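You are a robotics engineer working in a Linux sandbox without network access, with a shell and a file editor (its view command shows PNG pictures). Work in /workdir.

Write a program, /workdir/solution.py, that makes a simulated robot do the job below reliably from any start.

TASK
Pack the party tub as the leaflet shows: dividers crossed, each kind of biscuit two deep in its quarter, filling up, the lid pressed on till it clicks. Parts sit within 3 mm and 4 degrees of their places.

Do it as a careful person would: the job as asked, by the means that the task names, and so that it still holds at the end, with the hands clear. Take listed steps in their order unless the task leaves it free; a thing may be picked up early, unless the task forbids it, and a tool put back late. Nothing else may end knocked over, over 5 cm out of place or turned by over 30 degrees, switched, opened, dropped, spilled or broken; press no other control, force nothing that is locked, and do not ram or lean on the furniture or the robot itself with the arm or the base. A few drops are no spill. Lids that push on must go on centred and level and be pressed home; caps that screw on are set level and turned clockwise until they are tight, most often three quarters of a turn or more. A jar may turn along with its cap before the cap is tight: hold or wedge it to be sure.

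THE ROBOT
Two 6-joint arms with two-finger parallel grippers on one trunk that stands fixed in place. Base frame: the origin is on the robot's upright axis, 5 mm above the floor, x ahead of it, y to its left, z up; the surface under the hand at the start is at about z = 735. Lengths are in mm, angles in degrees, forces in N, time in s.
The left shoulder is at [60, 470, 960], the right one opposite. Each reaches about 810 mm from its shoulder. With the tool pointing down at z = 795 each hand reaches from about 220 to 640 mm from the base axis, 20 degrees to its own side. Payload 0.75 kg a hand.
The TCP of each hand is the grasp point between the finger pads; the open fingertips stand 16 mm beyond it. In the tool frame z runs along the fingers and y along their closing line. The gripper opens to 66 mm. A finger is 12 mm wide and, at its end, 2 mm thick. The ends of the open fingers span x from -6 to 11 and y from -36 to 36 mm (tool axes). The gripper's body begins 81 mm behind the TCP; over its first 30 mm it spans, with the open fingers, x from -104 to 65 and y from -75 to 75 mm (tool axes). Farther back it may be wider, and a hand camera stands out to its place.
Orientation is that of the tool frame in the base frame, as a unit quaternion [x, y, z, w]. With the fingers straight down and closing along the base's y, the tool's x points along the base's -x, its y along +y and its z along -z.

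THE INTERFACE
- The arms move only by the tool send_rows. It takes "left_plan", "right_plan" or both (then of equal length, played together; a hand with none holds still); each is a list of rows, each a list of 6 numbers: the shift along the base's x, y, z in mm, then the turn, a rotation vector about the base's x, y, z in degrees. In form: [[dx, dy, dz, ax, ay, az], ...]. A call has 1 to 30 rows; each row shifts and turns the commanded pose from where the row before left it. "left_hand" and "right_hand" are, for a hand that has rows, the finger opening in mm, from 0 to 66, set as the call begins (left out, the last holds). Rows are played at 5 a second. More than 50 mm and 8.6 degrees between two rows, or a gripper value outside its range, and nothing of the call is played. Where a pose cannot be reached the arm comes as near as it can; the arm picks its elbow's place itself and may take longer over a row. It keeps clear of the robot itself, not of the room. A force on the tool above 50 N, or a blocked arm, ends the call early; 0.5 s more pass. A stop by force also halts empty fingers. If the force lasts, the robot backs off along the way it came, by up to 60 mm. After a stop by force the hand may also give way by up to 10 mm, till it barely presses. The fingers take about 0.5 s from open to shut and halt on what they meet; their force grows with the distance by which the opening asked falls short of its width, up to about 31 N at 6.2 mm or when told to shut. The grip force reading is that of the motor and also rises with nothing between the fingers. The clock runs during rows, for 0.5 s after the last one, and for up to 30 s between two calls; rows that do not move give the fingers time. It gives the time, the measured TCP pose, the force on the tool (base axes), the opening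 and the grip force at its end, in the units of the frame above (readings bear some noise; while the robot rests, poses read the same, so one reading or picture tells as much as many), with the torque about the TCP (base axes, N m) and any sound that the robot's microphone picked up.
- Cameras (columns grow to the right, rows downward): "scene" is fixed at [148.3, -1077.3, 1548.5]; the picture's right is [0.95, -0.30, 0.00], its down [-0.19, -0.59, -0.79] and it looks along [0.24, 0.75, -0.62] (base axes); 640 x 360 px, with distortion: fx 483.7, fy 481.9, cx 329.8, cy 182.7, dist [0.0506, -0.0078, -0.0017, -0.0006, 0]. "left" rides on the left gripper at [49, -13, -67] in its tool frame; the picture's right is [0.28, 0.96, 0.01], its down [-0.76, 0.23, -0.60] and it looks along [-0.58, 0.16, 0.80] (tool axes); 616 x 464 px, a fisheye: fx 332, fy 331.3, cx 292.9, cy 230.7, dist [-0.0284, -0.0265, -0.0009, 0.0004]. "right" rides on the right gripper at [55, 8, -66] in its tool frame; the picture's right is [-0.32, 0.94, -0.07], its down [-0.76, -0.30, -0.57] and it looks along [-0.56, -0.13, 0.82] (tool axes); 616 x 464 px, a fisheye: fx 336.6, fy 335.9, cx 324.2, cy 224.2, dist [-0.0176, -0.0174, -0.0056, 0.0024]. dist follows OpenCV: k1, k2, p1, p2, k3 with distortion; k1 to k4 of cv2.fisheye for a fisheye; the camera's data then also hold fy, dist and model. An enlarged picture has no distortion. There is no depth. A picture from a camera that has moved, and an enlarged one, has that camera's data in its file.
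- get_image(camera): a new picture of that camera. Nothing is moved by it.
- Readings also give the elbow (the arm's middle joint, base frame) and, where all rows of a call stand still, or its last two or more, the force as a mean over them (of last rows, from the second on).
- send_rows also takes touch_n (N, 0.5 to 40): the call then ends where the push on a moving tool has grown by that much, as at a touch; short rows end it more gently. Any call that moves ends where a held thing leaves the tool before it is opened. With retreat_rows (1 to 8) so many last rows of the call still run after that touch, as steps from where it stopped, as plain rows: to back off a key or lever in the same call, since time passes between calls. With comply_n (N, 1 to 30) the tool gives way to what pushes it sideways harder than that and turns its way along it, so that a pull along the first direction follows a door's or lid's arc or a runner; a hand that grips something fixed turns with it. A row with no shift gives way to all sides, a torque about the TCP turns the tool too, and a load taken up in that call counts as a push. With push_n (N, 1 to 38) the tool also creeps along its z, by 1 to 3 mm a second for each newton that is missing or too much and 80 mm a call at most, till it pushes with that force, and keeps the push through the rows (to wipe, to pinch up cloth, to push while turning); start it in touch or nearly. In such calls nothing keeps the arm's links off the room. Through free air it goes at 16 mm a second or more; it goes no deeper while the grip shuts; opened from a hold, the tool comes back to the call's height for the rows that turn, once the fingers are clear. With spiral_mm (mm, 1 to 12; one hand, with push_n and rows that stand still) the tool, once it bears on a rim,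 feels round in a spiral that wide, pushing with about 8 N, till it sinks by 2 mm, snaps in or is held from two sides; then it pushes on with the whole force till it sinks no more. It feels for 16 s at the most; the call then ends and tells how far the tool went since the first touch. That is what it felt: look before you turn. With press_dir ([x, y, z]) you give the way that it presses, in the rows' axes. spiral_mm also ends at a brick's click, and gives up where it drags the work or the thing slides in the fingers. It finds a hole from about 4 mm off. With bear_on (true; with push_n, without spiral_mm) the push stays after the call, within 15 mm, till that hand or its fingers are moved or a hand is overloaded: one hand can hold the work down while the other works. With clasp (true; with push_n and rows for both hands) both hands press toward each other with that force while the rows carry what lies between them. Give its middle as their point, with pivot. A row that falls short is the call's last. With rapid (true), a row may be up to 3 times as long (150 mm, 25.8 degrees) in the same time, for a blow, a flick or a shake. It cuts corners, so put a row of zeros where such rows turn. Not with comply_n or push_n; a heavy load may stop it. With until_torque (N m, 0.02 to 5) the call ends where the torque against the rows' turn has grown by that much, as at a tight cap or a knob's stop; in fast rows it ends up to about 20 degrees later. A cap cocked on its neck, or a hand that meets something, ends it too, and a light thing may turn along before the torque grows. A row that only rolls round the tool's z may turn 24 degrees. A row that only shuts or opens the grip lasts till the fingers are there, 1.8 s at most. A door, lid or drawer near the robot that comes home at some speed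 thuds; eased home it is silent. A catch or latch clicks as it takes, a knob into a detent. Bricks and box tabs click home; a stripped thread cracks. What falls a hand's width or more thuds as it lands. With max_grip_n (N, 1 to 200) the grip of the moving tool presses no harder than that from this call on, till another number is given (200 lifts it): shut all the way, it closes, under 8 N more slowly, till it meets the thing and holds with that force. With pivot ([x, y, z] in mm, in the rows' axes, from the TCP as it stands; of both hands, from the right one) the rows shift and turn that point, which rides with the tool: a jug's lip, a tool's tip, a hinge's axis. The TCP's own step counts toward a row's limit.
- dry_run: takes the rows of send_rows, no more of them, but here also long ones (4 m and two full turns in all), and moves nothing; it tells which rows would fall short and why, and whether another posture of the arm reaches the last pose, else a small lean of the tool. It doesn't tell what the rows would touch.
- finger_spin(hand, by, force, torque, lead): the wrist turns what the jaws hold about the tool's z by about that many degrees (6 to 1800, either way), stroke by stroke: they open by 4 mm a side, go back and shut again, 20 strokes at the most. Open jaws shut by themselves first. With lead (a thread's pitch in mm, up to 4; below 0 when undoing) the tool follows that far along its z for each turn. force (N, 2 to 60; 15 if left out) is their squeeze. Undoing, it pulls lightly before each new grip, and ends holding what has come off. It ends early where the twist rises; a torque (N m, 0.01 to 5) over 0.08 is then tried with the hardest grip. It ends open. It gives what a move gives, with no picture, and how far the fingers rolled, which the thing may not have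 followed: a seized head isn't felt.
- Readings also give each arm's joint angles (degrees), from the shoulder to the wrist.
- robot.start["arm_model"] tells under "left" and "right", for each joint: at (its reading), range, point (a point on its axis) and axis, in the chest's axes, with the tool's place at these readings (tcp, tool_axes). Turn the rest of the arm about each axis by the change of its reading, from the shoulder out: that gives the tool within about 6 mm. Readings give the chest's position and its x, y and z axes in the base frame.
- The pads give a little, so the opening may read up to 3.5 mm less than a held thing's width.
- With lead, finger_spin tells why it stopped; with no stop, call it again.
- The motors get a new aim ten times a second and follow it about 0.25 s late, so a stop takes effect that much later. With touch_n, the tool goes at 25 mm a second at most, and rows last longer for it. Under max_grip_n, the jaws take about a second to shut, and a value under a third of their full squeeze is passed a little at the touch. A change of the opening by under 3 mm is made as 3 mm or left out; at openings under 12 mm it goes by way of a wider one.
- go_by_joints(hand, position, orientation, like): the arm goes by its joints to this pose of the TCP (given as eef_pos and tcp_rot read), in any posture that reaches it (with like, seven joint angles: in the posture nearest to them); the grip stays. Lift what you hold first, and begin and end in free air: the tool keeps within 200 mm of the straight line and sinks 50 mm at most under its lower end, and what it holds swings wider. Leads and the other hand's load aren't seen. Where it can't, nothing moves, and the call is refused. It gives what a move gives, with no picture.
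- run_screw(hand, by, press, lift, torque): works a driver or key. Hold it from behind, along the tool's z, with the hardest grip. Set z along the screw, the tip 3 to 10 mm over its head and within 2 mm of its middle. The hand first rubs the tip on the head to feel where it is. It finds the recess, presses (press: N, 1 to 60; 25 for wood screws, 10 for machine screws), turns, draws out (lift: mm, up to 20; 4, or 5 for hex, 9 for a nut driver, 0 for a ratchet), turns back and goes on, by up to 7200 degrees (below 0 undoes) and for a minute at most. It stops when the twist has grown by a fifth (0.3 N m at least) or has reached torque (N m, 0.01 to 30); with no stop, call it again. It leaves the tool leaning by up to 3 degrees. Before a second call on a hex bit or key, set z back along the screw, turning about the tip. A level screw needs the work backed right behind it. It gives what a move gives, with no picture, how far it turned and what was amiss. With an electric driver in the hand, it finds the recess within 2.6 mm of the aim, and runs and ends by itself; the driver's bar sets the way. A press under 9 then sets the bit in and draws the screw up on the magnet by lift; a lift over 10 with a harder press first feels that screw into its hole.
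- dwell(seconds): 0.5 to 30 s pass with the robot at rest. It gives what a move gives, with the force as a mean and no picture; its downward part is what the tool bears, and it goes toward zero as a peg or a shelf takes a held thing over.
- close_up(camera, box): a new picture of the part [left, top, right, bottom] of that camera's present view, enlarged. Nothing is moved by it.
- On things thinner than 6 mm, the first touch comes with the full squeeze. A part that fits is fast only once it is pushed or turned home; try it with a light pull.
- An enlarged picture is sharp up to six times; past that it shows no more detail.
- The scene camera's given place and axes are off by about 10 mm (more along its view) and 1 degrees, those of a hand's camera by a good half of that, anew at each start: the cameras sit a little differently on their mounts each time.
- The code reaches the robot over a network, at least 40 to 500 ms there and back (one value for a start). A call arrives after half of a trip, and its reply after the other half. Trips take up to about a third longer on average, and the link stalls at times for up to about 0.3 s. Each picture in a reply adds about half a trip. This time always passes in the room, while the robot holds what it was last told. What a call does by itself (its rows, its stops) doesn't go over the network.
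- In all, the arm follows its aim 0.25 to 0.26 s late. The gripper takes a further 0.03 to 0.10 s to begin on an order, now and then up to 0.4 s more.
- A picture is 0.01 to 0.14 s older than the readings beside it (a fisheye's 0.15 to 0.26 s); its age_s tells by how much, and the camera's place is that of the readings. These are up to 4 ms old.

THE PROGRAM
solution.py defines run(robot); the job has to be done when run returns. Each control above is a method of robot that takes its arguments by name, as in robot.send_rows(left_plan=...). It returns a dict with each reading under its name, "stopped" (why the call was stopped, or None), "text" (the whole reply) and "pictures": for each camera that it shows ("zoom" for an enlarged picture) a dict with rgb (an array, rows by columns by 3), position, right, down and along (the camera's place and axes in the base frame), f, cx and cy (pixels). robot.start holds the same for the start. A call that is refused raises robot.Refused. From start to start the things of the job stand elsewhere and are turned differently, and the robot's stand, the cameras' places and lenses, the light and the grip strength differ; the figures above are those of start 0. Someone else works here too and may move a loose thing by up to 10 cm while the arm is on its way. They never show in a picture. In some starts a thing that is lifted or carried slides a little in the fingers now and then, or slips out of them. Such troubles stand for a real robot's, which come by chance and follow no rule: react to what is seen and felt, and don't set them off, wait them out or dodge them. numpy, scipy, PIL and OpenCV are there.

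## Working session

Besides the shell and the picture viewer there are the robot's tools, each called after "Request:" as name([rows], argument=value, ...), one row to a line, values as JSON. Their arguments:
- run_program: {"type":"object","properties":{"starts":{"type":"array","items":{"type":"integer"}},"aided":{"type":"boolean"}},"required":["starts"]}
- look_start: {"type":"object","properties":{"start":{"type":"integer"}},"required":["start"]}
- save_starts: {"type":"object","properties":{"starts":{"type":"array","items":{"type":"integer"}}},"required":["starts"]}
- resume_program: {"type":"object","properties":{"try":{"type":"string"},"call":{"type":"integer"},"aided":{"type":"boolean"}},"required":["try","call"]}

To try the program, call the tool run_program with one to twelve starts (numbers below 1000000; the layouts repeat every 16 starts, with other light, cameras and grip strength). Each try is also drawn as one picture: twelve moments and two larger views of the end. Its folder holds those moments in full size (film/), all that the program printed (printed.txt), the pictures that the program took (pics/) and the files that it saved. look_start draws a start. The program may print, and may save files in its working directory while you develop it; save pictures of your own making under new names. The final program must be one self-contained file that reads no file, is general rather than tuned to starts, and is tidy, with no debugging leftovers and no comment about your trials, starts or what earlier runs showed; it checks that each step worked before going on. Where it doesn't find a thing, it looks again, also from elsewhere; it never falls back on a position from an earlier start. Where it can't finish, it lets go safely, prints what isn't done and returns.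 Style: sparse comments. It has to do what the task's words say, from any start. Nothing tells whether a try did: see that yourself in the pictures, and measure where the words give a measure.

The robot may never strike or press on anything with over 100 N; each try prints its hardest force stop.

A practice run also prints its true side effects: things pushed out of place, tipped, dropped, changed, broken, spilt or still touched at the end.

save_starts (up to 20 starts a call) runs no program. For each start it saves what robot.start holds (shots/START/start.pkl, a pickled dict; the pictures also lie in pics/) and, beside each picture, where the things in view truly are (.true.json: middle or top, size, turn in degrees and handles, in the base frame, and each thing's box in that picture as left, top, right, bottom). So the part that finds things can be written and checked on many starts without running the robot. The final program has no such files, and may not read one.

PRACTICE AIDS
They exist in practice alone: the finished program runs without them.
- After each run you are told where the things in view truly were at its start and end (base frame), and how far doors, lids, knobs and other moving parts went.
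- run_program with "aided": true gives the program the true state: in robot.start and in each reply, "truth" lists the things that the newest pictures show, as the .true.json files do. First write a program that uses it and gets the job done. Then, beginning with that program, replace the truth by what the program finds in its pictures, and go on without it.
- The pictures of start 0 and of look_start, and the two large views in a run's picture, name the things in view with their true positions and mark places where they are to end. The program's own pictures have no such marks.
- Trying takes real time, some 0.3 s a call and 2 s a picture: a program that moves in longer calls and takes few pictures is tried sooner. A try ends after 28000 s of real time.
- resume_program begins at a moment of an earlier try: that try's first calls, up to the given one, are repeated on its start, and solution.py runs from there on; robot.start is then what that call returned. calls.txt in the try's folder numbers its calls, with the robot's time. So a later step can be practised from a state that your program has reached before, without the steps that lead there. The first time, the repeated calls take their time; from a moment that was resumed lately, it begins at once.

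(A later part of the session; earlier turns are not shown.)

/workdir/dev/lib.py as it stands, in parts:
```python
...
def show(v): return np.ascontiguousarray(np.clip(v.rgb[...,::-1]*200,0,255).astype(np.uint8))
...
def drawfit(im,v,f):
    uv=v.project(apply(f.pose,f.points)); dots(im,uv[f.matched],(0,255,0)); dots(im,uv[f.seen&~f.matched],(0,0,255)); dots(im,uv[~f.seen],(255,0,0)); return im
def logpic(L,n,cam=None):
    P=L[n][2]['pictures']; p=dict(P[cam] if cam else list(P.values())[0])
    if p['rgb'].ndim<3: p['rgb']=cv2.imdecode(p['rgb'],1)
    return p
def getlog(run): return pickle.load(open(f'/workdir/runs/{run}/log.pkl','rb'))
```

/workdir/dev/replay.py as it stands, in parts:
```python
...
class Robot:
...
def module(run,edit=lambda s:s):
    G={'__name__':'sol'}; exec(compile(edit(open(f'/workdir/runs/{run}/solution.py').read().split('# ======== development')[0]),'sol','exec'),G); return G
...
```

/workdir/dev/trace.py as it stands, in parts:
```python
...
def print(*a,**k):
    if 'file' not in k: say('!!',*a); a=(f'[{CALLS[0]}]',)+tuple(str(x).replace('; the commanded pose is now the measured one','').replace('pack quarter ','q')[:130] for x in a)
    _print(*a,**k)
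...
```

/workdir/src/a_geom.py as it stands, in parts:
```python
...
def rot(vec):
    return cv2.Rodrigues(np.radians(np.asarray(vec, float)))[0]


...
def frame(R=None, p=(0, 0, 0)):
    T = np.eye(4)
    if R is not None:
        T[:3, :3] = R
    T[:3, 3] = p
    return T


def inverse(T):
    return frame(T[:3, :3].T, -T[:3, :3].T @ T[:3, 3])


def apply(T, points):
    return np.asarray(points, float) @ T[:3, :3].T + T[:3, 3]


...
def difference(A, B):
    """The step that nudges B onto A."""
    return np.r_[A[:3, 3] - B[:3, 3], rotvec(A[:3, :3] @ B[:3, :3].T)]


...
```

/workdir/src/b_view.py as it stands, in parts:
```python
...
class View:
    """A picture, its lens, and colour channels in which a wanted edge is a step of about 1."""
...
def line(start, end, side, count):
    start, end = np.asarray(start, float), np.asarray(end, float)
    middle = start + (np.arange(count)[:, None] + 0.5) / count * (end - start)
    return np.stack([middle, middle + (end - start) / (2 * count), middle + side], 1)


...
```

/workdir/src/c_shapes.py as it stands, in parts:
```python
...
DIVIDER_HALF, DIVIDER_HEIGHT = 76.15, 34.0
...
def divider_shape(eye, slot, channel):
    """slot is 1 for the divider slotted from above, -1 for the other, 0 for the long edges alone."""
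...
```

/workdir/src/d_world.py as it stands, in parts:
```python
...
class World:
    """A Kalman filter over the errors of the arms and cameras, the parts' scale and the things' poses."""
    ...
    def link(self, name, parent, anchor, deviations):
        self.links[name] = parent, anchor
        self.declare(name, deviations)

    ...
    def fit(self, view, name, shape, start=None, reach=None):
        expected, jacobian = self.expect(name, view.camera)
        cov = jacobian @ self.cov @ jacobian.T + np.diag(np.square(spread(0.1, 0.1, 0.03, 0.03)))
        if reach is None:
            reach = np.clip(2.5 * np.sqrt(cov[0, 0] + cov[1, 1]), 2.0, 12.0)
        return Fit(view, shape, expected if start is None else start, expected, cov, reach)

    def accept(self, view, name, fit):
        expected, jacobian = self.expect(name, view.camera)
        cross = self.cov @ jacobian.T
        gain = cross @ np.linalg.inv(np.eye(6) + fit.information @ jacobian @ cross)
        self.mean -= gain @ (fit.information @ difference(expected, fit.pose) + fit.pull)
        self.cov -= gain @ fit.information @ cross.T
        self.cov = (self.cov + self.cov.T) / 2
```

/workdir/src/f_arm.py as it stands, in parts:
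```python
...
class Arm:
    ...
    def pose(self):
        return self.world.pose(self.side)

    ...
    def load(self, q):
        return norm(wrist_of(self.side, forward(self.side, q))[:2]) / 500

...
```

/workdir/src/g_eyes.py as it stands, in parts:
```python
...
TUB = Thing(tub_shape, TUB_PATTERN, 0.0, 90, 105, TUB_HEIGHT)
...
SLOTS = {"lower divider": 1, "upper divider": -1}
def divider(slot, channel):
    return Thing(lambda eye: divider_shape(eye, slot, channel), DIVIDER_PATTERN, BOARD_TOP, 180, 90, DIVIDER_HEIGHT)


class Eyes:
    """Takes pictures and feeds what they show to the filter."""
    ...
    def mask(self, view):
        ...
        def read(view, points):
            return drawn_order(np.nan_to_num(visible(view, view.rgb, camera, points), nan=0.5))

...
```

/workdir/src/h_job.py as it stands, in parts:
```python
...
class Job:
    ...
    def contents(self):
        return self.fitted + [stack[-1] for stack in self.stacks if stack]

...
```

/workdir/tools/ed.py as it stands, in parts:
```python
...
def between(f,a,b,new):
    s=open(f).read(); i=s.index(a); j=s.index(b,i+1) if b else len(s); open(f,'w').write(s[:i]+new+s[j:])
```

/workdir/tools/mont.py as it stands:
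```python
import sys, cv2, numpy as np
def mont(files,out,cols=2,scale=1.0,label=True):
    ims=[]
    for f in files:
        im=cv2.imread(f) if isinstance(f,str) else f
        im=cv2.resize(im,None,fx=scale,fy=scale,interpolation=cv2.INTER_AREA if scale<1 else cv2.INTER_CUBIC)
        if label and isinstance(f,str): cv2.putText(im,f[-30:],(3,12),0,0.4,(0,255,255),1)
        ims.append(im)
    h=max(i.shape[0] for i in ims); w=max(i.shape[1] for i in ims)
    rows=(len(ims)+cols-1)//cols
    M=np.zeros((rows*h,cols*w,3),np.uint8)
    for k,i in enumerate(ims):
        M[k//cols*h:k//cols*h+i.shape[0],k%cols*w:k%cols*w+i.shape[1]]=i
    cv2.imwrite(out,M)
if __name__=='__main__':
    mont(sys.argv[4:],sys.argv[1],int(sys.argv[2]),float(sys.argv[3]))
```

```bash
cd /workdir && cat dev/trace.py dev/replay.py dev/lib.py tools/tr.sh tools/build.sh tools/ed.py tools/views.py; ls runs | tail -30
```

```text
# ======== development tracing (never part of the final file)
import pickle, os, time, traceback
np.set_printoptions(precision=1, suppress=True, linewidth=200, floatmode='fixed')
LOG=[]; TXT=open('trace.txt','w'); CALLS=[0]; TRUTH={}
def say(*a): print(f'[{CALLS[0]}]',*a,file=TXT,flush=True)
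class Spy:
    def __init__(s,r):
        s._r=r; s.start=r.start; s.Refused=r.Refused; LOG.append(('start',{},r.start)); TRUTH['now']=TRUTH['start']=r.start.get('truth')
    def __getattr__(s,n):
        def f(**k):
            r=getattr(s._r,n)(**k); CALLS[0]+=1
            q=dict(r)
            if q.get('pictures'): q['pictures']={c:{a:(cv2.imencode('.png',b)[1] if a=='rgb' else b) for a,b in p.items()} for c,p in r['pictures'].items()}
            LOG.append((n,k,q))
            if r.get('truth'): TRUTH['now']=r['truth']
            if r.get('stopped'): say('STOPPED',r['stopped'])
            for a in r:
                if 'sound' in a or 'hear' in a: say('SOUND',a,r[a])
            return r
        return f
VIEWS=[]
_v0=View.__init__
def _v(s,p,c):
    _v0(s,p,c); s.call=CALLS[0]; s.im=np.ascontiguousarray(np.clip(s.rgb[...,::-1]*200,0,255).astype(np.uint8)); VIEWS.append((s.call,c,s.im)); cv2.putText(s.im,f'{s.call}',(5,s.im.shape[0]-8),0,.8,(0,255,255),2)
View.__init__=_v
def _dots(im,uv,col,r=1):
    for u in np.reshape(uv,(-1,2)):
        if abs(u).max()<3000: cv2.circle(im,tuple(int(round(a*8)) for a in u),int(r*8),col,-1,cv2.LINE_AA,3)
_f0=World.fit
def _f(s,view,name,shape,start=None,reach=None):
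    f=_f0(s,view,name,shape,start,reach)
    say(f'   fit {view.camera[:5]} {name} n{f.count}/{f.seen.sum()} share {f.share:.2f} surprise {f.surprise:.1f}')
    if name!='trial': uv=view.project(apply(f.pose,f.points)); _dots(view.im,uv[f.seen],(0,0,255)); _dots(view.im,uv[f.matched],(255,0,255))
    return f
World.fit=_f
_a0=World.accept
def _a(s,view,name,f):
    h=view.camera.split()[0]; h=h if h in SHOULDERS else 'right'
    b=s.pose(name,h); _a0(s,view,name,f); uv=view.project(apply(f.pose,f.points)); _dots(view.im,uv[f.seen],(0,0,255)); _dots(view.im,uv[f.matched],(0,255,0))
    say(f'      accept {name}: change in {h} frame',difference(s.pose(name,h),b),f'k {s.scale:.3f}')
World.accept=_a
_g0=Arm.go
def _g(s,*p,**k):
    n=CALLS[0]; _g0(s,*p,**k)
    if k.get('within'): say(f'   go {s.side} calls {CALLS[0]-n} err',difference(s.pose,p[-1]),'F',s.reply.get(s.side+'_mean force'))
Arm.go=_g
_p0=Arm.grip
def _p(s,*a,**k):
    o=_p0(s,*a,**k); say('   grip',a,k,'->',o,s.reply[s.side+'_grip_force']); return o
Arm.grip=_p
def _wrap(cls,n,show=False):
    f=getattr(cls,n)
    def g(s,*a,**k):
        if not show: say('==',n,*[getattr(x,'side',x) for x in a if isinstance(x,(str,int,Arm))])
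        r=f(s,*a,**k)
        if show: say('  ',n,'->',r)
        return r
    setattr(cls,n,g)
for _n in dir(Job):
    if _n.split('_')[0] in('survey','read','locate','find','take','fit','pass','pack','set','press','recover','hover','pick','check','nudge','draw','turn','stand','inspect','free','look','round'): _wrap(Job,_n)
for _n in('read_leaflet','identify_dividers','notice_biscuits'): _wrap(Eyes,_n,True)
def _wf(n):
    f=globals()[n]
    def g(*a,**k):
        r=f(*a,**k); say('  ',n,'->',str(r).replace('np.float64','').replace('np.int64','').replace('np.float32','')); return r
    globals()[n]=g
_wf('slot_scores'); _wf('drawn_order')
def tell():
    T=TRUTH['now']
    tub=[t for t in T or [] if t['name']=='party tub']
    if not tub: return ''
    tub=tub[0]; k=tub['size'][0]/160; yaw=wrap(tub['yaw'],90); out=[]
    for t in T:
        p=(np.array(t['centre'])-tub['centre'])@rot_z(yaw); z=t['foot_top_z'][0]-tub['foot_top_z'][0]
        if abs(p[:2]).max()<90 and t['name'].endswith(' biscuit'): out.append(f"{t['name'][:2]} z{z:.0f} {p[:2]-np.sign(p[:2])*39.4*k} t{t['tilt']}")
    return '; '.join(out)
_l0=Job.look_into_tub
def _l(s,*a,**k):
    r=_l0(s,*a,**k); say('   TUB est','; '.join(f"{st[-1][:2]} {s.world.pose(st[-1],'tub')[:2,3]-q*s.world.scale}{'' if st[-1] in r else '?'}" for st,q in zip(s.stacks,QUARTERS) if st),'| true',tell()); return r
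Job.look_into_tub=_l
_c0=Job.close_on
def _c(s,arm,name,*a):
    say('   close_on',name,'tips in thing',apply(inverse(s.world.pose(name)),arm.tips),f'pitch {180-tilt_of(arm.pose):.0f}'); _c0(s,arm,name,*a)
Job.close_on=_c
_print=print
def print(*a,**k):
    if 'file' not in k: say('!!',*a); a=(f'[{CALLS[0]}]',)+tuple(str(x).replace('; the commanded pose is now the measured one','').replace('pack quarter ','q')[:130] for x in a)
    _print(*a,**k)
_run=run
def run(robot):
    try: _run(Spy(robot))
    except Exception: traceback.print_exc(); say(traceback.format_exc())
    pickle.dump(LOG,open('log.pkl','wb'))
    pickle.dump([(n,c,cv2.imencode('.jpg',im,[1,92])[1]) for n,c,im in VIEWS],open('views.pkl','wb'))
# replays a logged run through that run's own solution.py (without the trace part)
import sys,pickle,cv2,numpy as np
np.set_printoptions(precision=1,suppress=True,linewidth=200,floatmode='fixed',sign=' ')
class Out(BaseException): pass
class Robot:
    class Refused(Exception): pass
    def __init__(s,run):
        s.L=pickle.load(open(f'/workdir/runs/{run}/log.pkl','rb')); s.start=s.L[0][2]; s.n=0; s.truth=s.start.get('truth')
    def __getattr__(s,name):
        def f(**k):
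            s.n+=1
            if s.n>=len(s.L) or s.L[s.n][0]!=name: raise Out(f'diverged at {s.n}')
            r=dict(s.L[s.n][2])
            if r.get('pictures'):
                r['pictures']={c:{a:(cv2.imdecode(b,1) if a=='rgb' else b) for a,b in p.items()} for c,p in r['pictures'].items()}
                new=r.get('truth') or []; s.truth=new+[t for t in s.truth or [] if t['name'] not in {u['name'] for u in new}]
            return r
        return f
def module(run,edit=lambda s:s):
    G={'__name__':'sol'}; exec(compile(edit(open(f'/workdir/runs/{run}/solution.py').read().split('# ======== development')[0]),'sol','exec'),G); return G
def true_in_tub(T,kind,guess):
    tub=[t for t in T if t['name']=='party tub'][0]; a=np.radians((tub['yaw']+45)%90-45); R=np.array([[np.cos(a),-np.sin(a)],[np.sin(a),np.cos(a)]])
    P=[np.r_[(np.array(t['centre'][:2])-tub['centre'][:2])@R,t['centre'][2]-tub['foot_top_z'][0]] for t in T if t['name'].startswith(kind)]
    return min(P,key=lambda p:np.linalg.norm(p-guess))
import sys,os,glob,json,pickle
sys.path.insert(0,'/workdir/tools'); sys.path.insert(0,'/workdir/dev')
from mont import mont
for _f in sorted(glob.glob('/workdir/src/*.py')): exec(compile(open(_f).read(),_f,'exec'))
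np.set_printoptions(precision=2,suppress=True,linewidth=200,floatmode='fixed',sign=' ')
def picfiles(run): return sorted(glob.glob(f'{run}/pics/*.png'),key=lambda f:(int(f.split('/')[-1].split('_')[0]),f))
def loadf(f): p=json.load(open(f[:-3]+'json')); p['rgb']=cv2.imread(f)[...,::-1]; return p
def load(run,n): return loadf(picfiles(run)[3+n])
def pics(run):
    L=[e for e in pickle.load(open(run+'/log.pkl','rb')) if e[0]=='pic']
    return [dict(i=i,cam=e[2],tag=e[3],r=e[5]) for i,e in enumerate(L)]
RUNS=sorted(glob.glob('/workdir/runs/009_*'))
def show(v): return np.ascontiguousarray(np.clip(v.rgb[...,::-1]*200,0,255).astype(np.uint8))
def dots(im,uv,col,r=1):
    for u in np.reshape(uv,(-1,2)):
        if abs(u).max()<3000: cv2.circle(im,tuple(int(round(a*8)) for a in u),int(r*8),col,-1,cv2.LINE_AA,3)
    return im
def drawfit(im,v,f):
    uv=v.project(apply(f.pose,f.points)); dots(im,uv[f.matched],(0,255,0)); dots(im,uv[f.seen&~f.matched],(0,0,255)); dots(im,uv[~f.seen],(255,0,0)); return im
def logpic(L,n,cam=None):
    P=L[n][2]['pictures']; p=dict(P[cam] if cam else list(P.values())[0])
    if p['rgb'].ndim<3: p['rgb']=cv2.imdecode(p['rgb'],1)
    return p
def getlog(run): return pickle.load(open(f'/workdir/runs/{run}/log.pkl','rb'))
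#!/bin/bash
# tr.sh run from to [pattern]
awk -F'[][]' -v a=$2 -v b=$3 '$2>=a && $2<=b' /workdir/runs/$1/trace.txt | grep -v "trial n" | grep -E "${4:-.}" | sed -E 's/ +/ /g; s/change in (right|left) frame//; s/ biscuit//g; s/surprise/s/; s/share //' | awk '/ accept /{sub(/^\[[0-9]+\] accept [^:]*:/,""); printf " =>%s", $0; next} {printf "\n%s", $0} END{print ""}' | cut -c1-${W:-190}
#!/bin/bash
# build.sh [extra files...]  -> solution.py
cd /workdir; python3 - "$@" <<'P'
import sys,glob
open('solution.py','w').write('\n\n'.join(open(f).read() for f in sorted(glob.glob('src/*.py'))+sys.argv[1:]))
P
python3 -m py_compile solution.py && wc -l solution.py
def sub(f,a,b,n=1):
    s=open(f).read(); assert s.count(a)>=1,(f,a); open(f,'w').write(s.replace(a,b) if n==0 else s.replace(a,b,n))
def between(f,a,b,new):
    s=open(f).read(); i=s.index(a); j=s.index(b,i+1) if b else len(s); open(f,'w').write(s[:i]+new+s[j:])
# views.py run cols scale calls...   (no calls: list)
import sys,pickle,cv2; sys.path.insert(0,'/workdir/tools')
from mont import mont
V=pickle.load(open(f'/workdir/runs/{sys.argv[1]}/views.pkl','rb'))
if len(sys.argv)<3: print(' '.join(f'{n}{c[0]}' for n,c,_ in V))
else: mont([cv2.imdecode(b,1) for a in sys.argv[4:] for n,c,b in V if n==int(a)],'/workdir/view/a.png',int(sys.argv[2]),float(sys.argv[3]))
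006_start13
007_start12
007_start14
008_start13
009_start16
009_start17
009_start18
009_start19
009_start20
009_start23
009_start24
009_start26
009_start27
009_start29
010_start12
011_start12
012_start12
013_start4
013_start7
014_start0
014_start1
014_start2
014_start3
015_start0
017_start0
017_start3
017_start4
017_start5
017_start6
017_start7
```

```bash
cd /workdir && python3 tools/views.py 017_start5 && tools/tr.sh 017_start5 0 200 | sed -n '/== fit_divider/,$p' | head -70; cat runs/017_start5/printed.txt | head -20
```

```text
0s 0r 0l 3r 5r 7r 9r 11l 13l 15l 17r 20r 22r 23r 25r 27r 29r 32r 34r 40r 50r 53r 62r 69r
[23] == fit_divider lower divider
[23] == take_divider lower divider
[23] == find_divider lower divider
[27] slot_scores -> {1: ((0.41625196), (7.5)), -1: ((2.0982575), (4.0))}
[27] slot_scores -> {1: ((2.104063), (-4.0)), -1: ((0.34474096), (-45.5))} =>  [-0.9 0.6 1.7 -0.1 -0.7 0.4] k 0.937
[27] identify_dividers -> ['lower divider']
[28] go right calls 1 err [-0.4 -0.6 0.4 0.2 -0.2 0.1] F [4.08, 0.21, 5.4]
[29] fit right lower divider n19/26 0.73 s 1.4 =>  [ 1.6 -1.8 -0.3 0.1 0.3 -0.1] k 0.936
[30] go right calls 1 err [-0.7 -0.2 -0.1 -0.1 0.2 0.2] F [4.37, 0.9, 5.63]
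[31] go right calls 1 err [-0.1 0.1 0.3 -0.0 0.2 0.1] F [3.95, 1.32, 5.25]
[32] fit right lower divider n17/26 0.65 s 1.5 =>  [ 0.9 0.1 0.1 -0.1 0.0 -0.0] k 0.935
[32] close_on lower divider tips in thing [22.7 -0.1 19.2] pitch 0
[33] grip (0, 200) {} -> 1.8 21.5
[34] fit right lower divider n10/12 0.83 s 1.1 =>  [-0.6 -0.4 -0.3 -0.1 0.3 0.0] k 0.936
[35] == hover right
[39] go right calls 3 err [ 0.5 0.3 -0.9 0.1 -0.1 0.0] F [11.54, 14.07, 0.8]
[40] fit right lower divider n10/12 0.83 s 1.2 =>  [-0.1 -0.0 -0.1 0.2 0.1 0.1] k 0.936
[40] fit right tub n26/28 0.93 s 1.1 =>  [-0.7 -1.5 0.0 -0.0 0.1 -0.3] k 0.937
[41] go right calls 1 err [-0.6 -0.3 1.8 -0.1 -0.0 0.1] F [-14.49, -17.8, 1.12]
[45] go right calls 4 err [ 0.3 1.3 2.7 0.3 -0.2 0.0] F [-3.97, -4.95, 5.88]
[46] !! fit the lower divider: the lower divider stuck on its way down
[46] == recover
[47] grip (0,) {} -> 1.8 21.4
[48] == fit_divider lower divider
[48] == hover right
[49] go right calls 1 err [ 0.3 -1.0 -2.2 -0.1 0.1 -0.0] F [13.43, 16.51, 0.75]
[50] fit right lower divider n4/12 0.33 s 1.2
[50] fit right tub n23/26 0.88 s 3.3 =>  [-2.5 -2.4 -0.1 0.0 0.0 -0.3] k 0.938
[52] go right calls 2 err [-0.1 -0.6 -2.0 -0.1 0.2 -0.1] F [-18.8, -24.86, -0.9]
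[53] fit right lower divider n4/12 0.33 s 1.0
[53] fit right tub n23/26 0.88 s 0.9 =>  [-0.2 0.2 0.1 -0.1 0.1 -0.0] k 0.938
[55] go right calls 2 err [-0.6 -0.1 -2.0 -0.3 0.1 0.1] F [7.6, 8.78, -4.93]
[56] go right calls 1 err [ 0.4 -0.2 -1.8 -0.1 0.1 -0.0] F [-0.8, -0.62, 4.36]
[57] !! fit the lower divider: the lower divider stuck on its way down
[57] == recover
[58] grip (0,) {} -> 1.8 21.9
[59] == fit_divider lower divider
[59] == hover right
[61] go right calls 2 err [-0.2 -0.8 -1.0 -0.1 0.1 -0.0] F [-10.31, -13.73, -4.46]
[62] fit right lower divider n2/12 0.17 s 0.6
[62] fit right tub n24/26 0.92 s 1.4 =>  [-1.1 -0.9 -0.1 -0.1 0.0 0.1] k 0.939
[63] go right calls 1 err [ 0.0 0.8 0.3 0.2 -0.1 0.0] F [-13.95, -18.59, 1.46]
[64] go right calls 1 err [-0.3 0.7 0.2 0.1 0.0 0.0] F [1.2, 2.21, 4.54]
[65] !! fit the lower divider: the lower divider stuck on its way down
[65] == recover
[66] grip (0,) {} -> 1.8 22.1
[67] == fit_divider lower divider
[67] == hover right
[68] go right calls 1 err [-0.2 0.1 -0.6 0.0 0.2 -0.1] F [4.53, 6.27, 5.2]
[69] fit right lower divider n2/12 0.17 s 0.4
[69] fit right tub n24/27 0.89 s 1.3 =>  [-1.0 -0.6 0.1 -0.1 0.1 0.2] k 0.939
[70] go right calls 1 err [ 0.8 -0.4 -0.6 0.0 -0.1 0.0] F [-12.94, -17.45, 1.81]
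[71] go right calls 1 err [ 0.6 -0.3 -0.6 0.0 -0.1 0.1] F [5.09, 5.87, 5.13]
[73] !! fit the lower divider: the lower divider stuck on its way down
[73] == recover
[74] grip (0,) {} -> 1.8 21.9
[75] !! Not done: fit the lower divider; fit the upper divider; pack quarter 1, layer 1; pack quarter 2, layer 1; pack quarter 3, layer 1; pack quarter 4, layer 1; pack quarter 1, layer 2; p
[46] fit the lower divider: the lower divider stuck on its way down
[57] fit the lower divider: the lower divider stuck on its way down
[65] fit the lower divider: the lower divider stuck on its way down
[73] fit the lower divider: the lower divider stuck on its way down
[75] Not done: fit the lower divider; fit the upper divider; q1, layer 1; q2, layer 1; q3, layer 1; q4, layer 1; q1, layer 2; q2, layer 2; q3, la
```

```bash
cd /workdir && python3 - <<'E'
import json
t=json.load(open('shots/5/pics/000_right.true.json')) if False else None
import glob
print(glob.glob('shots/5/*'),glob.glob('shots/5/pics/*'))
E
python3 - <<'E'
import json,glob
for f in glob.glob('/workdir/shots/0/pics/*.true.json'):
    T=json.load(open(f))
    T=T if isinstance(T,list) else T.get('things',T)
    for t in T:
        if any(s in t['name'] for s in('tub','divider','lid','board')): print(f[-22:],t)
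E
```

```text
['shots/5/start.pkl', 'shots/5/pics'] ['shots/5/pics/000_scene.png', 'shots/5/pics/000_left.json', 'shots/5/pics/000_left.png', 'shots/5/pics/000_scene.json', 'shots/5/pics/000_scene.true.json', 'shots/5/pics/000_right.true.json', 'shots/5/pics/000_right.png', 'shots/5/pics/000_left.true.json', 'shots/5/pics/000_right.json']
cs/000_scene.true.json {'name': 'party tub', 'centre': [383.0, -60.0, 757.0], 'size': [153.0, 153.0, 45.0], 'yaw': -98.0, 'tilt': 0, 'foot_top_z': [735.0, 780.0], 'box': [271, 153, 335, 204]}
cs/000_scene.true.json {'name': 'tub divider', 'centre': [326.0, -404.0, 759.0], 'size': [145.0, 3.0, 32.0], 'yaw': -174.0, 'tilt': 0, 'foot_top_z': [742.0, 775.0], 'box': [283, 260, 348, 291]}
cs/000_scene.true.json {'name': 'tub divider', 'centre': [347.0, -438.0, 759.0], 'size': [145.0, 3.0, 32.0], 'yaw': -175.0, 'tilt': 180, 'foot_top_z': [742.0, 775.0], 'box': [296, 270, 363, 301]}
cs/000_scene.true.json {'name': 'tub lid', 'centre': [305.0, -270.0, 758.0], 'size': [154.0, 154.0, 31.0], 'yaw': -165.0, 'tilt': 0, 'foot_top_z': [742.0, 773.0], 'box': [249, 208, 336, 272]}
cs/000_right.true.json {'name': 'party tub', 'centre': [383.0, -60.0, 757.0], 'size': [153.0, 153.0, 45.0], 'yaw': -98.0, 'tilt': 0, 'foot_top_z': [735.0, 780.0], 'box': [272, 5, 476, 183]}
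cs/000_right.true.json {'name': 'tub divider', 'centre': [326.0, -404.0, 759.0], 'size': [145.0, 3.0, 32.0], 'yaw': -174.0, 'tilt': 0, 'foot_top_z': [742.0, 775.0], 'box': [30, 69, 124, 198]}
cs/000_right.true.json {'name': 'tub divider', 'centre': [347.0, -438.0, 759.0], 'size': [145.0, 3.0, 32.0], 'yaw': -175.0, 'tilt': 180, 'foot_top_z': [742.0, 775.0], 'box': [27, 96, 111, 214]}
cs/000_right.true.json {'name': 'tub lid', 'centre': [305.0, -270.0, 758.0], 'size': [154.0, 154.0, 31.0], 'yaw': -165.0, 'tilt': 0, 'foot_top_z': [742.0, 773.0], 'box': [60, -35, 262, 176]}
ics/000_left.true.json {'name': 'party tub', 'centre': [383.0, -60.0, 757.0], 'size': [153.0, 153.0, 45.0], 'yaw': -98.0, 'tilt': 0, 'foot_top_z': [735.0, 780.0], 'box': [-17, -45, 152, 160]}
ics/000_left.true.json {'name': 'tub divider', 'centre': [326.0, -404.0, 759.0], 'size': [145.0, 3.0, 32.0], 'yaw': -174.0, 'tilt': 0, 'foot_top_z': [742.0, 775.0]}
ics/000_left.true.json {'name': 'tub divider', 'centre': [347.0, -438.0, 759.0], 'size': [145.0, 3.0, 32.0], 'yaw': -175.0, 'tilt': 180, 'foot_top_z': [742.0, 775.0]}
ics/000_left.true.json {'name': 'tub lid', 'centre': [305.0, -270.0, 758.0], 'size': [154.0, 154.0, 31.0], 'yaw': -165.0, 'tilt': 0, 'foot_top_z': [742.0, 773.0], 'box': [-26, -63, 82, 76]}
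```

```bash
cd /workdir && python3 tools/views.py 017_start5 2 1.0 34 40 50 20
```

```text
(no output)
```

View /workdir/view/a.png

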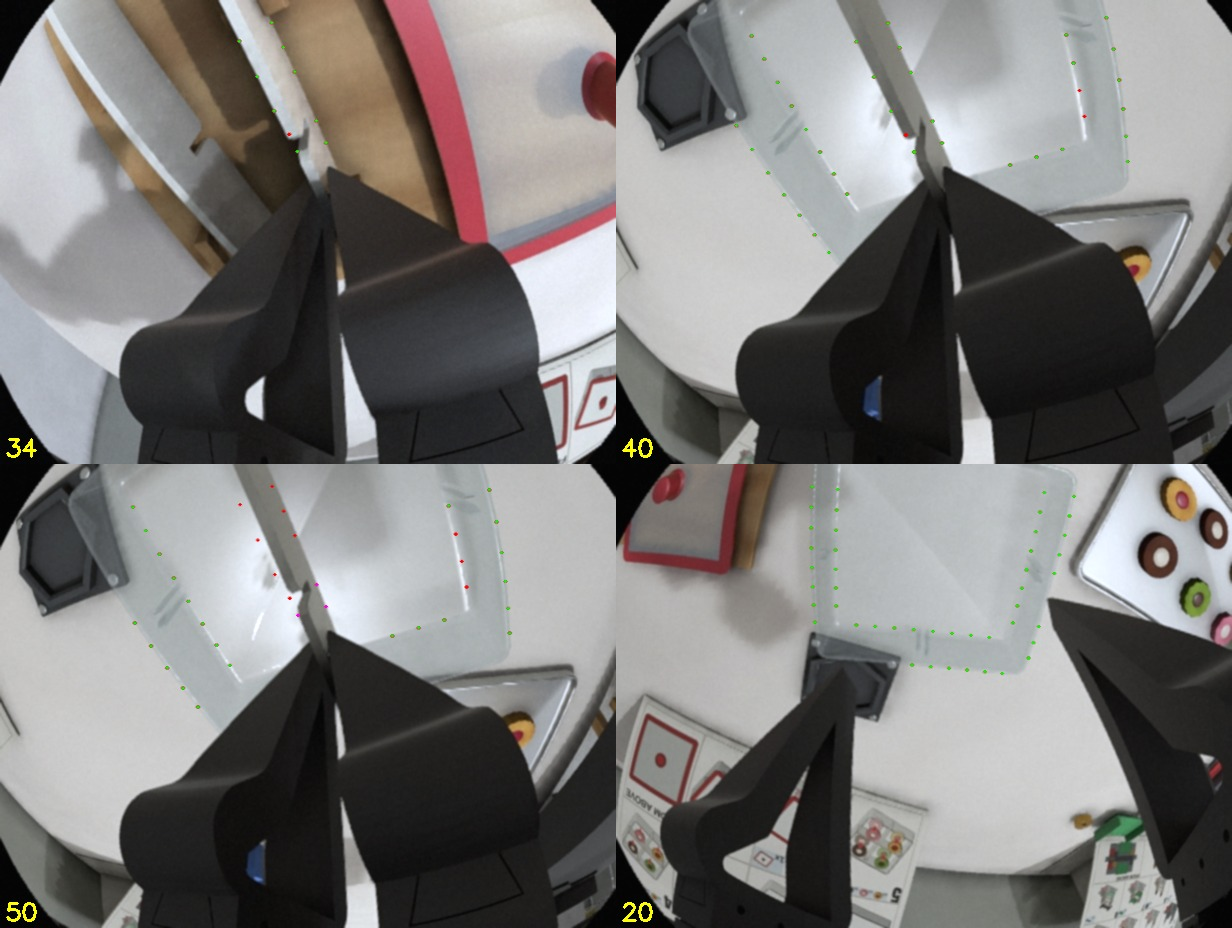

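```bash
cd /workdir && python3 - <<'E'
import sys; sys.path.insert(0,'dev')
exec(open('dev/lib.py').read())
L=getlog('017_start5')
a=logpic(L,27)['rgb'][...,::-1]
L4=getlog('017_start4')
print([i for i,e in enumerate(L4) if e[2].get('pictures') and e[0] in('get_image','close_up')][:40])
ims=[a]
import pickle
V=pickle.load(open('runs/017_start4/views.pkl','rb'))
print([n for n,c,b in V][:40])
mont(ims,'view/a.png',1,1.5)
E
tools/tr.sh 017_start4 0 90 '==|fit right tub'
```

```text
[2, 4, 6, 8, 10, 12, 14, 16, 19, 21, 22, 24, 26, 28, 31, 33, 39, 49, 51, 53, 56, 60, 64, 72, 81, 84, 87, 95, 97, 104, 106, 115, 118, 124, 126, 129, 136, 138, 145, 147]
[0, 0, 0, 2, 4, 6, 8, 10, 12, 14, 16, 19, 21, 22, 24, 26, 28, 31, 33, 39, 49, 51, 53, 56, 60, 64, 72, 81, 84, 87, 95, 97, 104, 106, 115, 118, 124, 126, 129, 136]

[0] == survey
[14] == pick_out_tub
[19] == read_leaflet
[22] == fit_divider lower divider
[22] == take_divider lower divider
[22] == find_divider lower divider
[34] == hover right
[39] fit right tub n33/33 1.00 s 1.1
[47] == look_into_tub right
[49] fit right tub n43/43 1.00 s 1.2
[49] == fit_divider upper divider
[49] == take_divider upper divider
[49] == find_divider upper divider
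[65] == hover right
[72] fit right tub n28/29 0.97 s 0.8
[79] == look_into_tub right
[81] fit right tub n44/44 1.00 s 0.8
[81] == pack_biscuit 0 0
[81] == take_biscuit left butter 1 0
```

View /workdir/view/a.png

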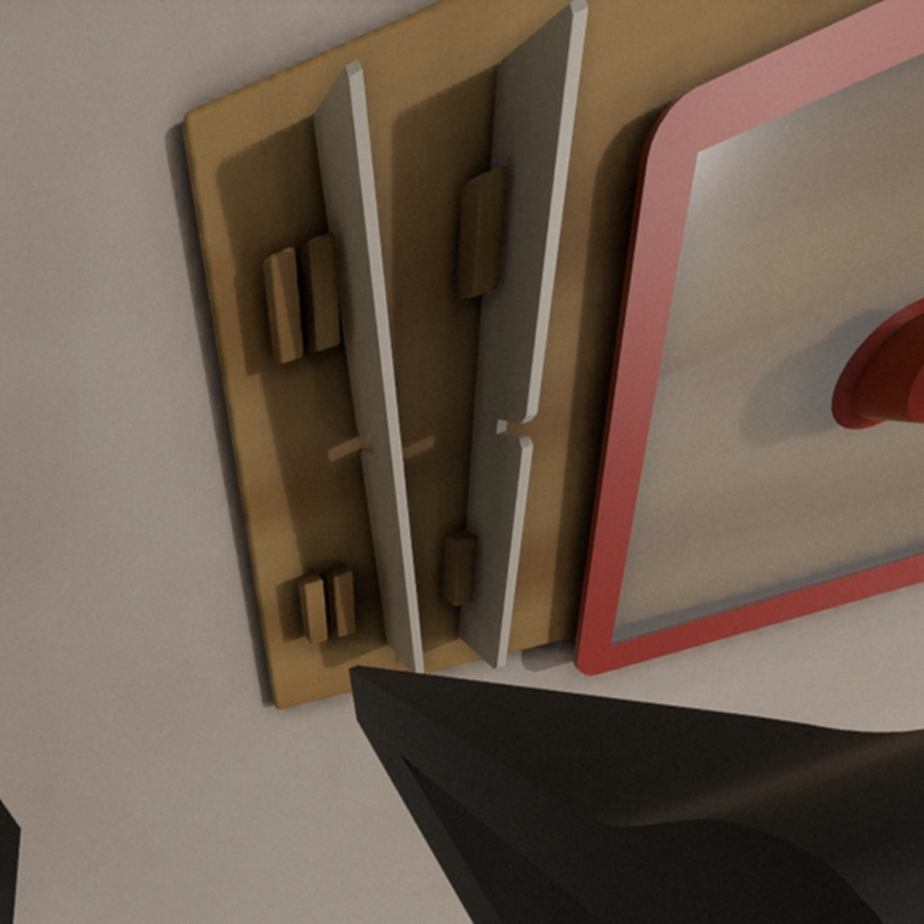

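```bash
cd /workdir && python3 - <<'E'
import sys; sys.path.insert(0,'dev')
exec(open('dev/lib.py').read())
L4=getlog('017_start4')
def enh(a):
    a=a[...,::-1].astype(np.float32); g=a.mean(2); m=np.percentile(g,70)
    return np.clip((a/m-0.6)*2*255,0,255).astype(np.uint8)
ims=[enh(logpic(L4,n)['rgb']) for n in (49,81,95,97)]
mont(ims,'view/a.png',2,1.2)
E
```

```text
(no output)
```

View /workdir/view/a.png

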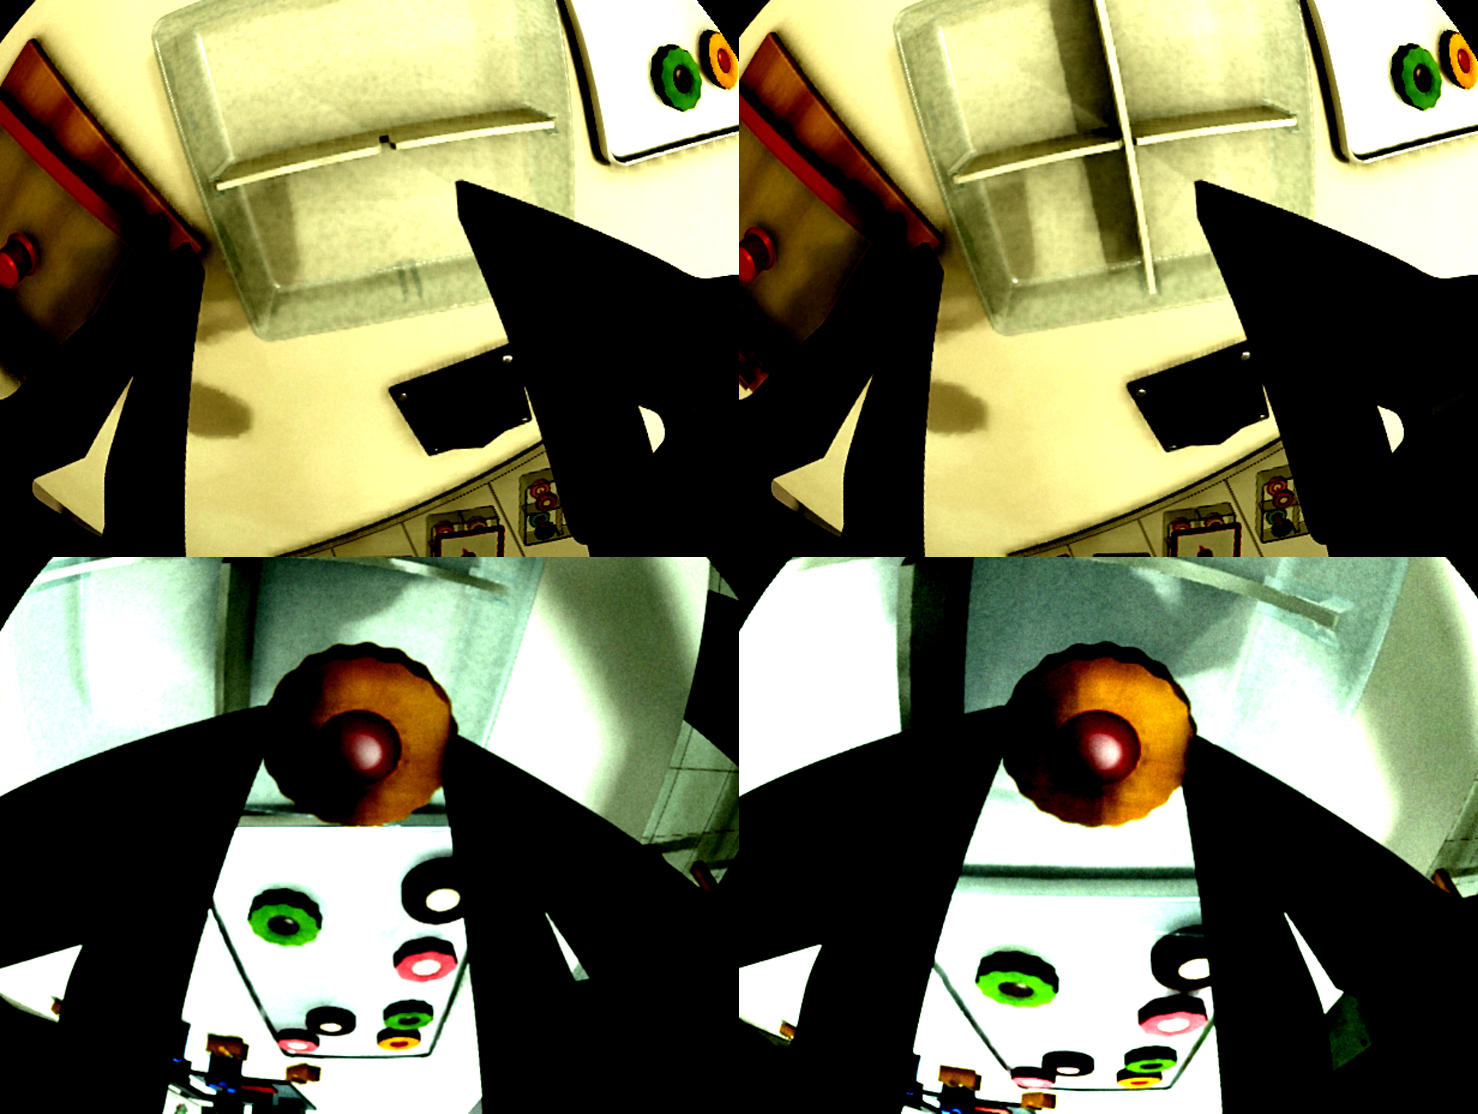

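```bash
cd /workdir && mkdir -p data && cat > dev/dump_held.py <<'E'
# dump_held.py RUN : world state + picture at every look with a thing in hand, or into the tub
import sys,copy; sys.path.insert(0,'/workdir/dev')
from replay import *
run=sys.argv[1]; G=module(run); R=Robot(run); out=[]
l0=G['Eyes'].look
def look(s,cam,*a):
    v=l0(s,cam,*a); arm=s.arms[cam]; w=s.world
    if 'tub' in s.things:
        out.append(dict(run=run,n=R.n,side=cam,held=arm.held,opening={k:a.opening for k,a in s.arms.items()},world=copy.deepcopy(w.__dict__),pic=R.L[R.n][2]['pictures'],truth=R.L[R.n][2].get('truth'),caller=sys._getframe(1).f_code.co_name,contents=J[0].contents() if hasattr(J[0],'contents') else []))
    return v
G['Eyes'].look=look
J=[]; i0=G['Job'].__init__
def init(s,r): J.append(s); i0(s,r)
G['Job'].__init__=init; G['print']=lambda *a:None
try: G['run'](R)
except Out as e: print(run,e)
pickle.dump(out,open(f'/workdir/data/looks_{run}.pkl','wb')); print(run,len(out))
E
export OMP_NUM_THREADS=1 OPENBLAS_NUM_THREADS=1; time (ls runs | grep -E '^01[457]' | xargs -P2 -n1 python3 dev/dump_held.py)
```

```text
014_start0 37
014_start1 63
014_start2 43
017_start0 91
014_start3 178
017_start3 16
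017_start5 10
017_start6 29
017_start4 126
017_start7 161Traceback (most recent call last):
  File "/workdir/dev/dump_held.py", line 4, in <module>
    run=sys.argv[1]; G=module(run); R=Robot(run); out=[]
                                      ~~~~~^^^^^
  File "/workdir/dev/replay.py", line 8, in __init__
    s.L=pickle.load(open(f'/workdir/runs/{run}/log.pkl','rb')); s.start=s.L[0][2]; s.n=0; s.truth=s.start.get('truth')
                    ~~~~^^^^^^^^^^^^^^^^^^^^^^^^^^^^^^^^^^^^^
FileNotFoundError: [Errno 2] No such file or directory: '/workdir/runs/015_start0/log.pkl'

real	3m38.606s
user	4m59.690s
sys	0m3.411s
```

```bash
cd /workdir && cat >> dev/lib.py <<'E'
class FakeArm:
    def __init__(s,side,o,h=None): s.side,s.opening,s.held=side,o,h
def revive(d):
    import copy
    w=World.__new__(World); w.__dict__.update(copy.deepcopy(d['world']))
    e=Eyes.__new__(Eyes); e.world=w; e.arms={k:FakeArm(k,o,d['held'] if k==d['side'] else None) for k,o in d['opening'].items()}; e.things={'tub':TUB}; e.loose={}; e.as_laid_out=False; e.serial=itertools.count(100)
    p=dict(list(d['pic'].values())[0]); p['rgb']=cv2.imdecode(p['rgb'],1)
    return w,e,e.mask(View(p,d['side']))
def looks(pat='*'):
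    for f in sorted(glob.glob(f'/workdir/data/looks_{pat}.pkl')):
        yield from pickle.load(open(f,'rb'))
E
cat > dev/h1.py <<'E'
exec(open('/workdir/dev/lib.py').read())
D=[d for d in looks() if d['held'] in SLOTS]
pickle.dump(D,open('/workdir/data/held_div.pkl','wb'))
ims=[]
for d in D:
    if d['caller']=='hover' and not (d['run']=='017_start5' and d['n']>50):
        w,e,v=revive(d); im=show(v)[:260,150:450].copy(); cv2.putText(im,f"{d['run'][1:3]}.{d['run'][9:]} {d['n']} y{w.pose('right camera','right')[1,3]:.0f}",(3,250),0,.6,(0,255,255),2); ims.append(im)
print(len(D),len(ims)); mont(ims[:30],'/workdir/view/a.png',6,0.85)
E
python3 dev/h1.py
```

```text
44 23
```

View /workdir/view/a.png

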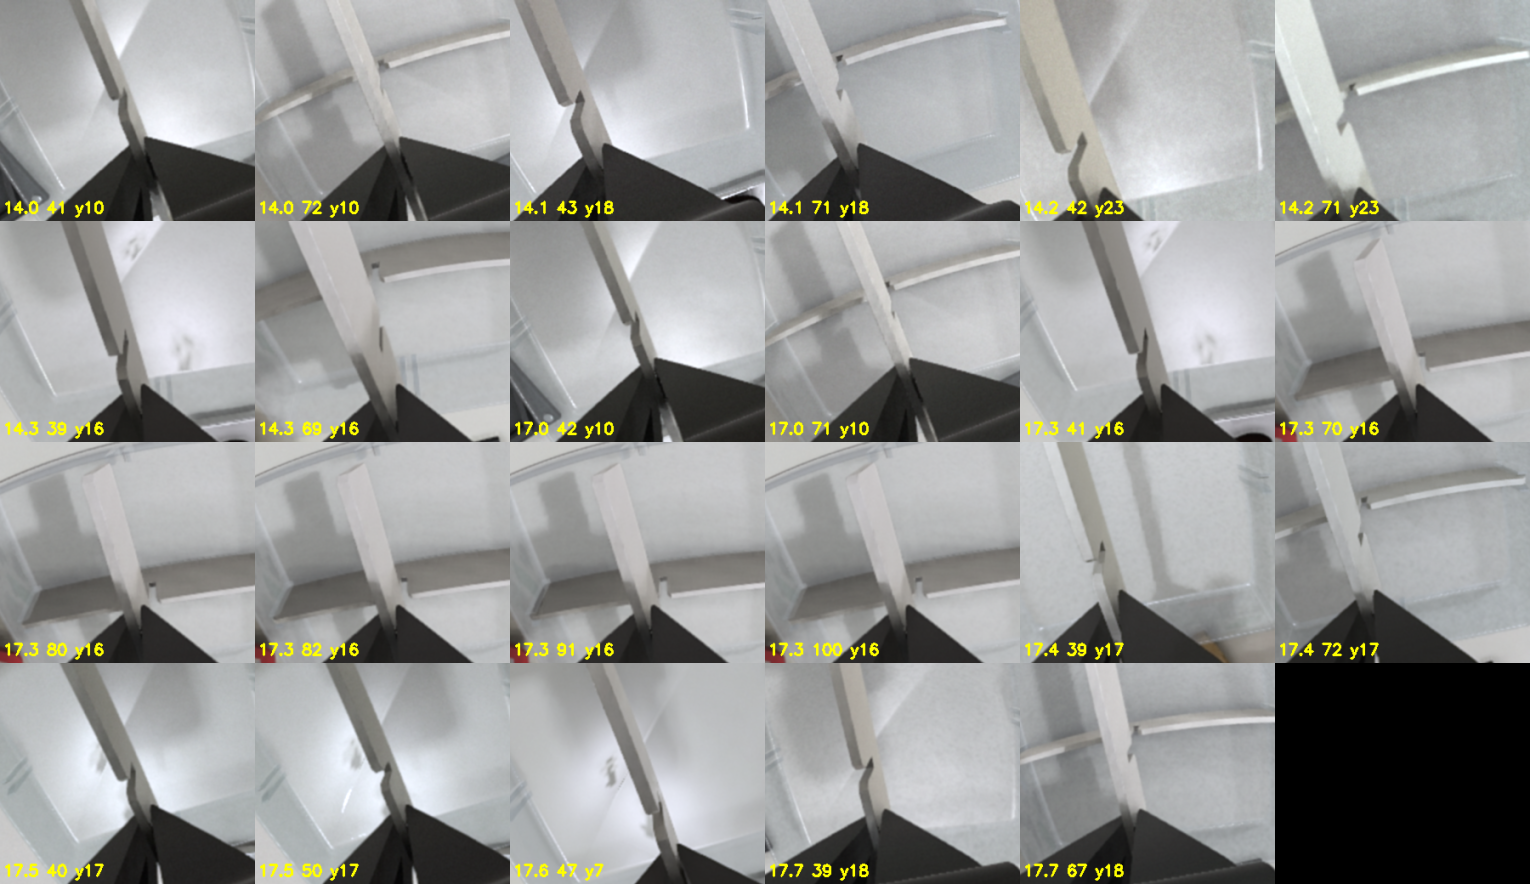

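```bash
cd /workdir && cat > /tmp/e.py <<'E'
import sys; sys.path.insert(0,'tools')
from ed import *
between('src/c_shapes.py','def divider_shape','def round_outline','''def divider_shape(eye, slot, channel):
    """slot is 1 for the divider slotted from above, -1 for the other, 0 for the long edges alone."""
    h, end, face = DIVIDER_HEIGHT, DIVIDER_HALF, np.copysign(1.5, eye[1])
    slant, count = abs(eye[1]) / np.hypot(eye[1], eye[2]), 7 if eye[2] > 125 else 16
    edges, ends = [], []
    for s in (-1, 1):
        low = 0 if abs(eye[1]) > 1.5 else h
        edges.append(line([5 * s, -face, h], [(end - 4) * s, -face, h], [0, face, 0], count))
        edges.append(line([5 * s, face, low], [(end - 6) * s, face, low], [0, -face, 0], count))
        if channel == "any" and slant > 0.11:
            edges.append(line([5 * s, face, h], [(end - 4) * s, face, h], [0, face, 0], count))
        if eye[0] * s < end:
            ends += 2 * [line([end * s, -1, h], [end * s, 1, h], [-s, 0, 0], 1)]
        if slant > 0.2:
            ends.append(line([end * s, face, h / 2], [end * s, face, h - 3], [-s, 0, 0], 2))
        if slot > 0:
            edges += 2 * [line([2.6 * s, -face, h], [2.6 * s, 0, h], [s, 0, 0], 1)]
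        elif slot < 0 and slant > 0.2:
            edges.append(line([1.7 * s, face, 4], [1.7 * s, face, 15], [s, 0, 0], 2))
    return [(channel, np.concatenate(edges), 0.25)] + [("any", np.concatenate(ends), 0.4)] * abs(slot)


''')
E
python3 /tmp/e.py
cat > dev/h2.py <<'E'
exec(open('/workdir/dev/lib.py').read())
D=pickle.load(open('/workdir/data/held_div.pkl','rb'))
ims=[]
for d in D:
    if d['caller']!='take_divider': continue
    w,e,v=revive(d); name=d['held']; T=w.pose(name,'right')
    # squared up
    R=rot(np.degrees(np.cross(T[:3,1],[0,np.sign(T[1,1]),0])))@T[:3,:3]; g=np.array([3.4,0,10]); 
    S=frame(R,T[:3,3]*[1,0,1])
    w.link(name,'right',S,[0.7,1,0.7,1.5,0.4,1.5])
    f=w.fit(v,name,divider(SLOTS[name],'pale').shape); w.accept(v,name,f); P=w.pose(name,'right')
    at=lambda P:apply(P,apply(inverse(S),g))-g
    print(d['run'],name[:2],'before',at(T)[1].round(2),difference(T,S)[3:],'after',at(P),difference(P,S)[3:],f.count,f.seen.sum(),d['opening']['right'])
    ims.append(drawfit(show(v),v,f)[:260,150:450])
mont(ims,'/workdir/view/a.png',6,0.85)
E
python3 dev/h2.py
```

```text
014_start0 lo before -0.35 [ 0.02  0.00  0.20] after [-0.53 -0.28 -0.11] [ 0.26  0.09  0.07] 23 29 1.7
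014_start0 up before -0.05 [-0.20 -0.00  0.03] after [ 0.00 -0.40 -0.02] [-0.30 -0.01  0.17] 18 26 1.7
014_start1 lo before -0.37 [-0.03  0.00 -0.18] after [ 0.14 -0.99 -0.06] [-0.73 -0.02 -0.18] 20 22 1.9
014_start1 up before 0.39 [-0.22 -0.00 -0.05] after [ 0.00 -0.81 -0.06] [-0.49  0.00  0.05] 18 18 1.9
014_start2 lo before -0.13 [-0.09  0.00 -0.09] after [ 0.07 -0.56 -0.04] [-0.32 -0.01  0.09] 25 27 1.7
014_start2 up before -0.05 [-0.06 -0.00 -0.23] after [ 0.08 -0.38 -0.08] [-0.23 -0.00 -0.00] 26 27 1.7
014_start3 lo before -0.23 [ 0.07  0.00  0.05] after [ 0.21 -0.72  0.02] [-0.54 -0.03  0.06] 23 25 1.7
014_start3 up before -0.09 [ 0.02 -0.00 -0.09] after [-0.43 -0.44 -0.21] [-0.39  0.02  0.05] 22 26 1.7
017_start0 lo before 0.32 [-0.02  0.00 -0.18] after [-0.00 -0.28 -0.01] [-0.33  0.01 -0.07] 21 30 1.7
017_start0 up before 0.51 [-0.08  0.00  0.17] after [ 0.01 -0.12 -0.00] [ 0.02 -0.02  0.36] 19 26 1.7
017_start3 lo before 0.56 [-0.08  0.00  0.10] after [-1.53 -0.61 -0.59] [-0.53  0.25  0.14] 24 26 1.7
017_start3 up before 0.11 [ 0.06  0.00  0.10] after [ 0.01 -0.84 -0.05] [ 1.08 -0.01  0.00] 15 21 1.7
017_start4 lo before 0.24 [-0.12  0.00 -0.22] after [ 0.51 -0.60  0.11] [-0.54 -0.09 -0.17] 20 22 1.8
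017_start4 up before 0.69 [-0.10 -0.00 -0.45] after [-0.00 -0.28 -0.02] [-0.19  0.00  0.07] 18 18 1.8
017_start5 lo before 0.22 [-0.07  0.00 -0.04] after [-0.72 -0.16 -0.28] [-0.14  0.12 -0.05] 23 25 1.8
017_start6 lo before -0.7 [ 0.11 -0.00  0.26] after [ 0.05 -0.13 -0.05] [-0.12 -0.03 -0.08] 27 35 1.7
017_start7 lo before 0.04 [ 0.10  0.00 -0.03] after [ 0.14 -0.68 -0.03] [-0.55 -0.03 -0.02] 21 23 1.5
017_start7 up before 0.93 [-0.13  0.00  0.14] after [ 0.00 -0.53 -0.04] [-0.32 -0.00  0.17] 19 19 1.5
```

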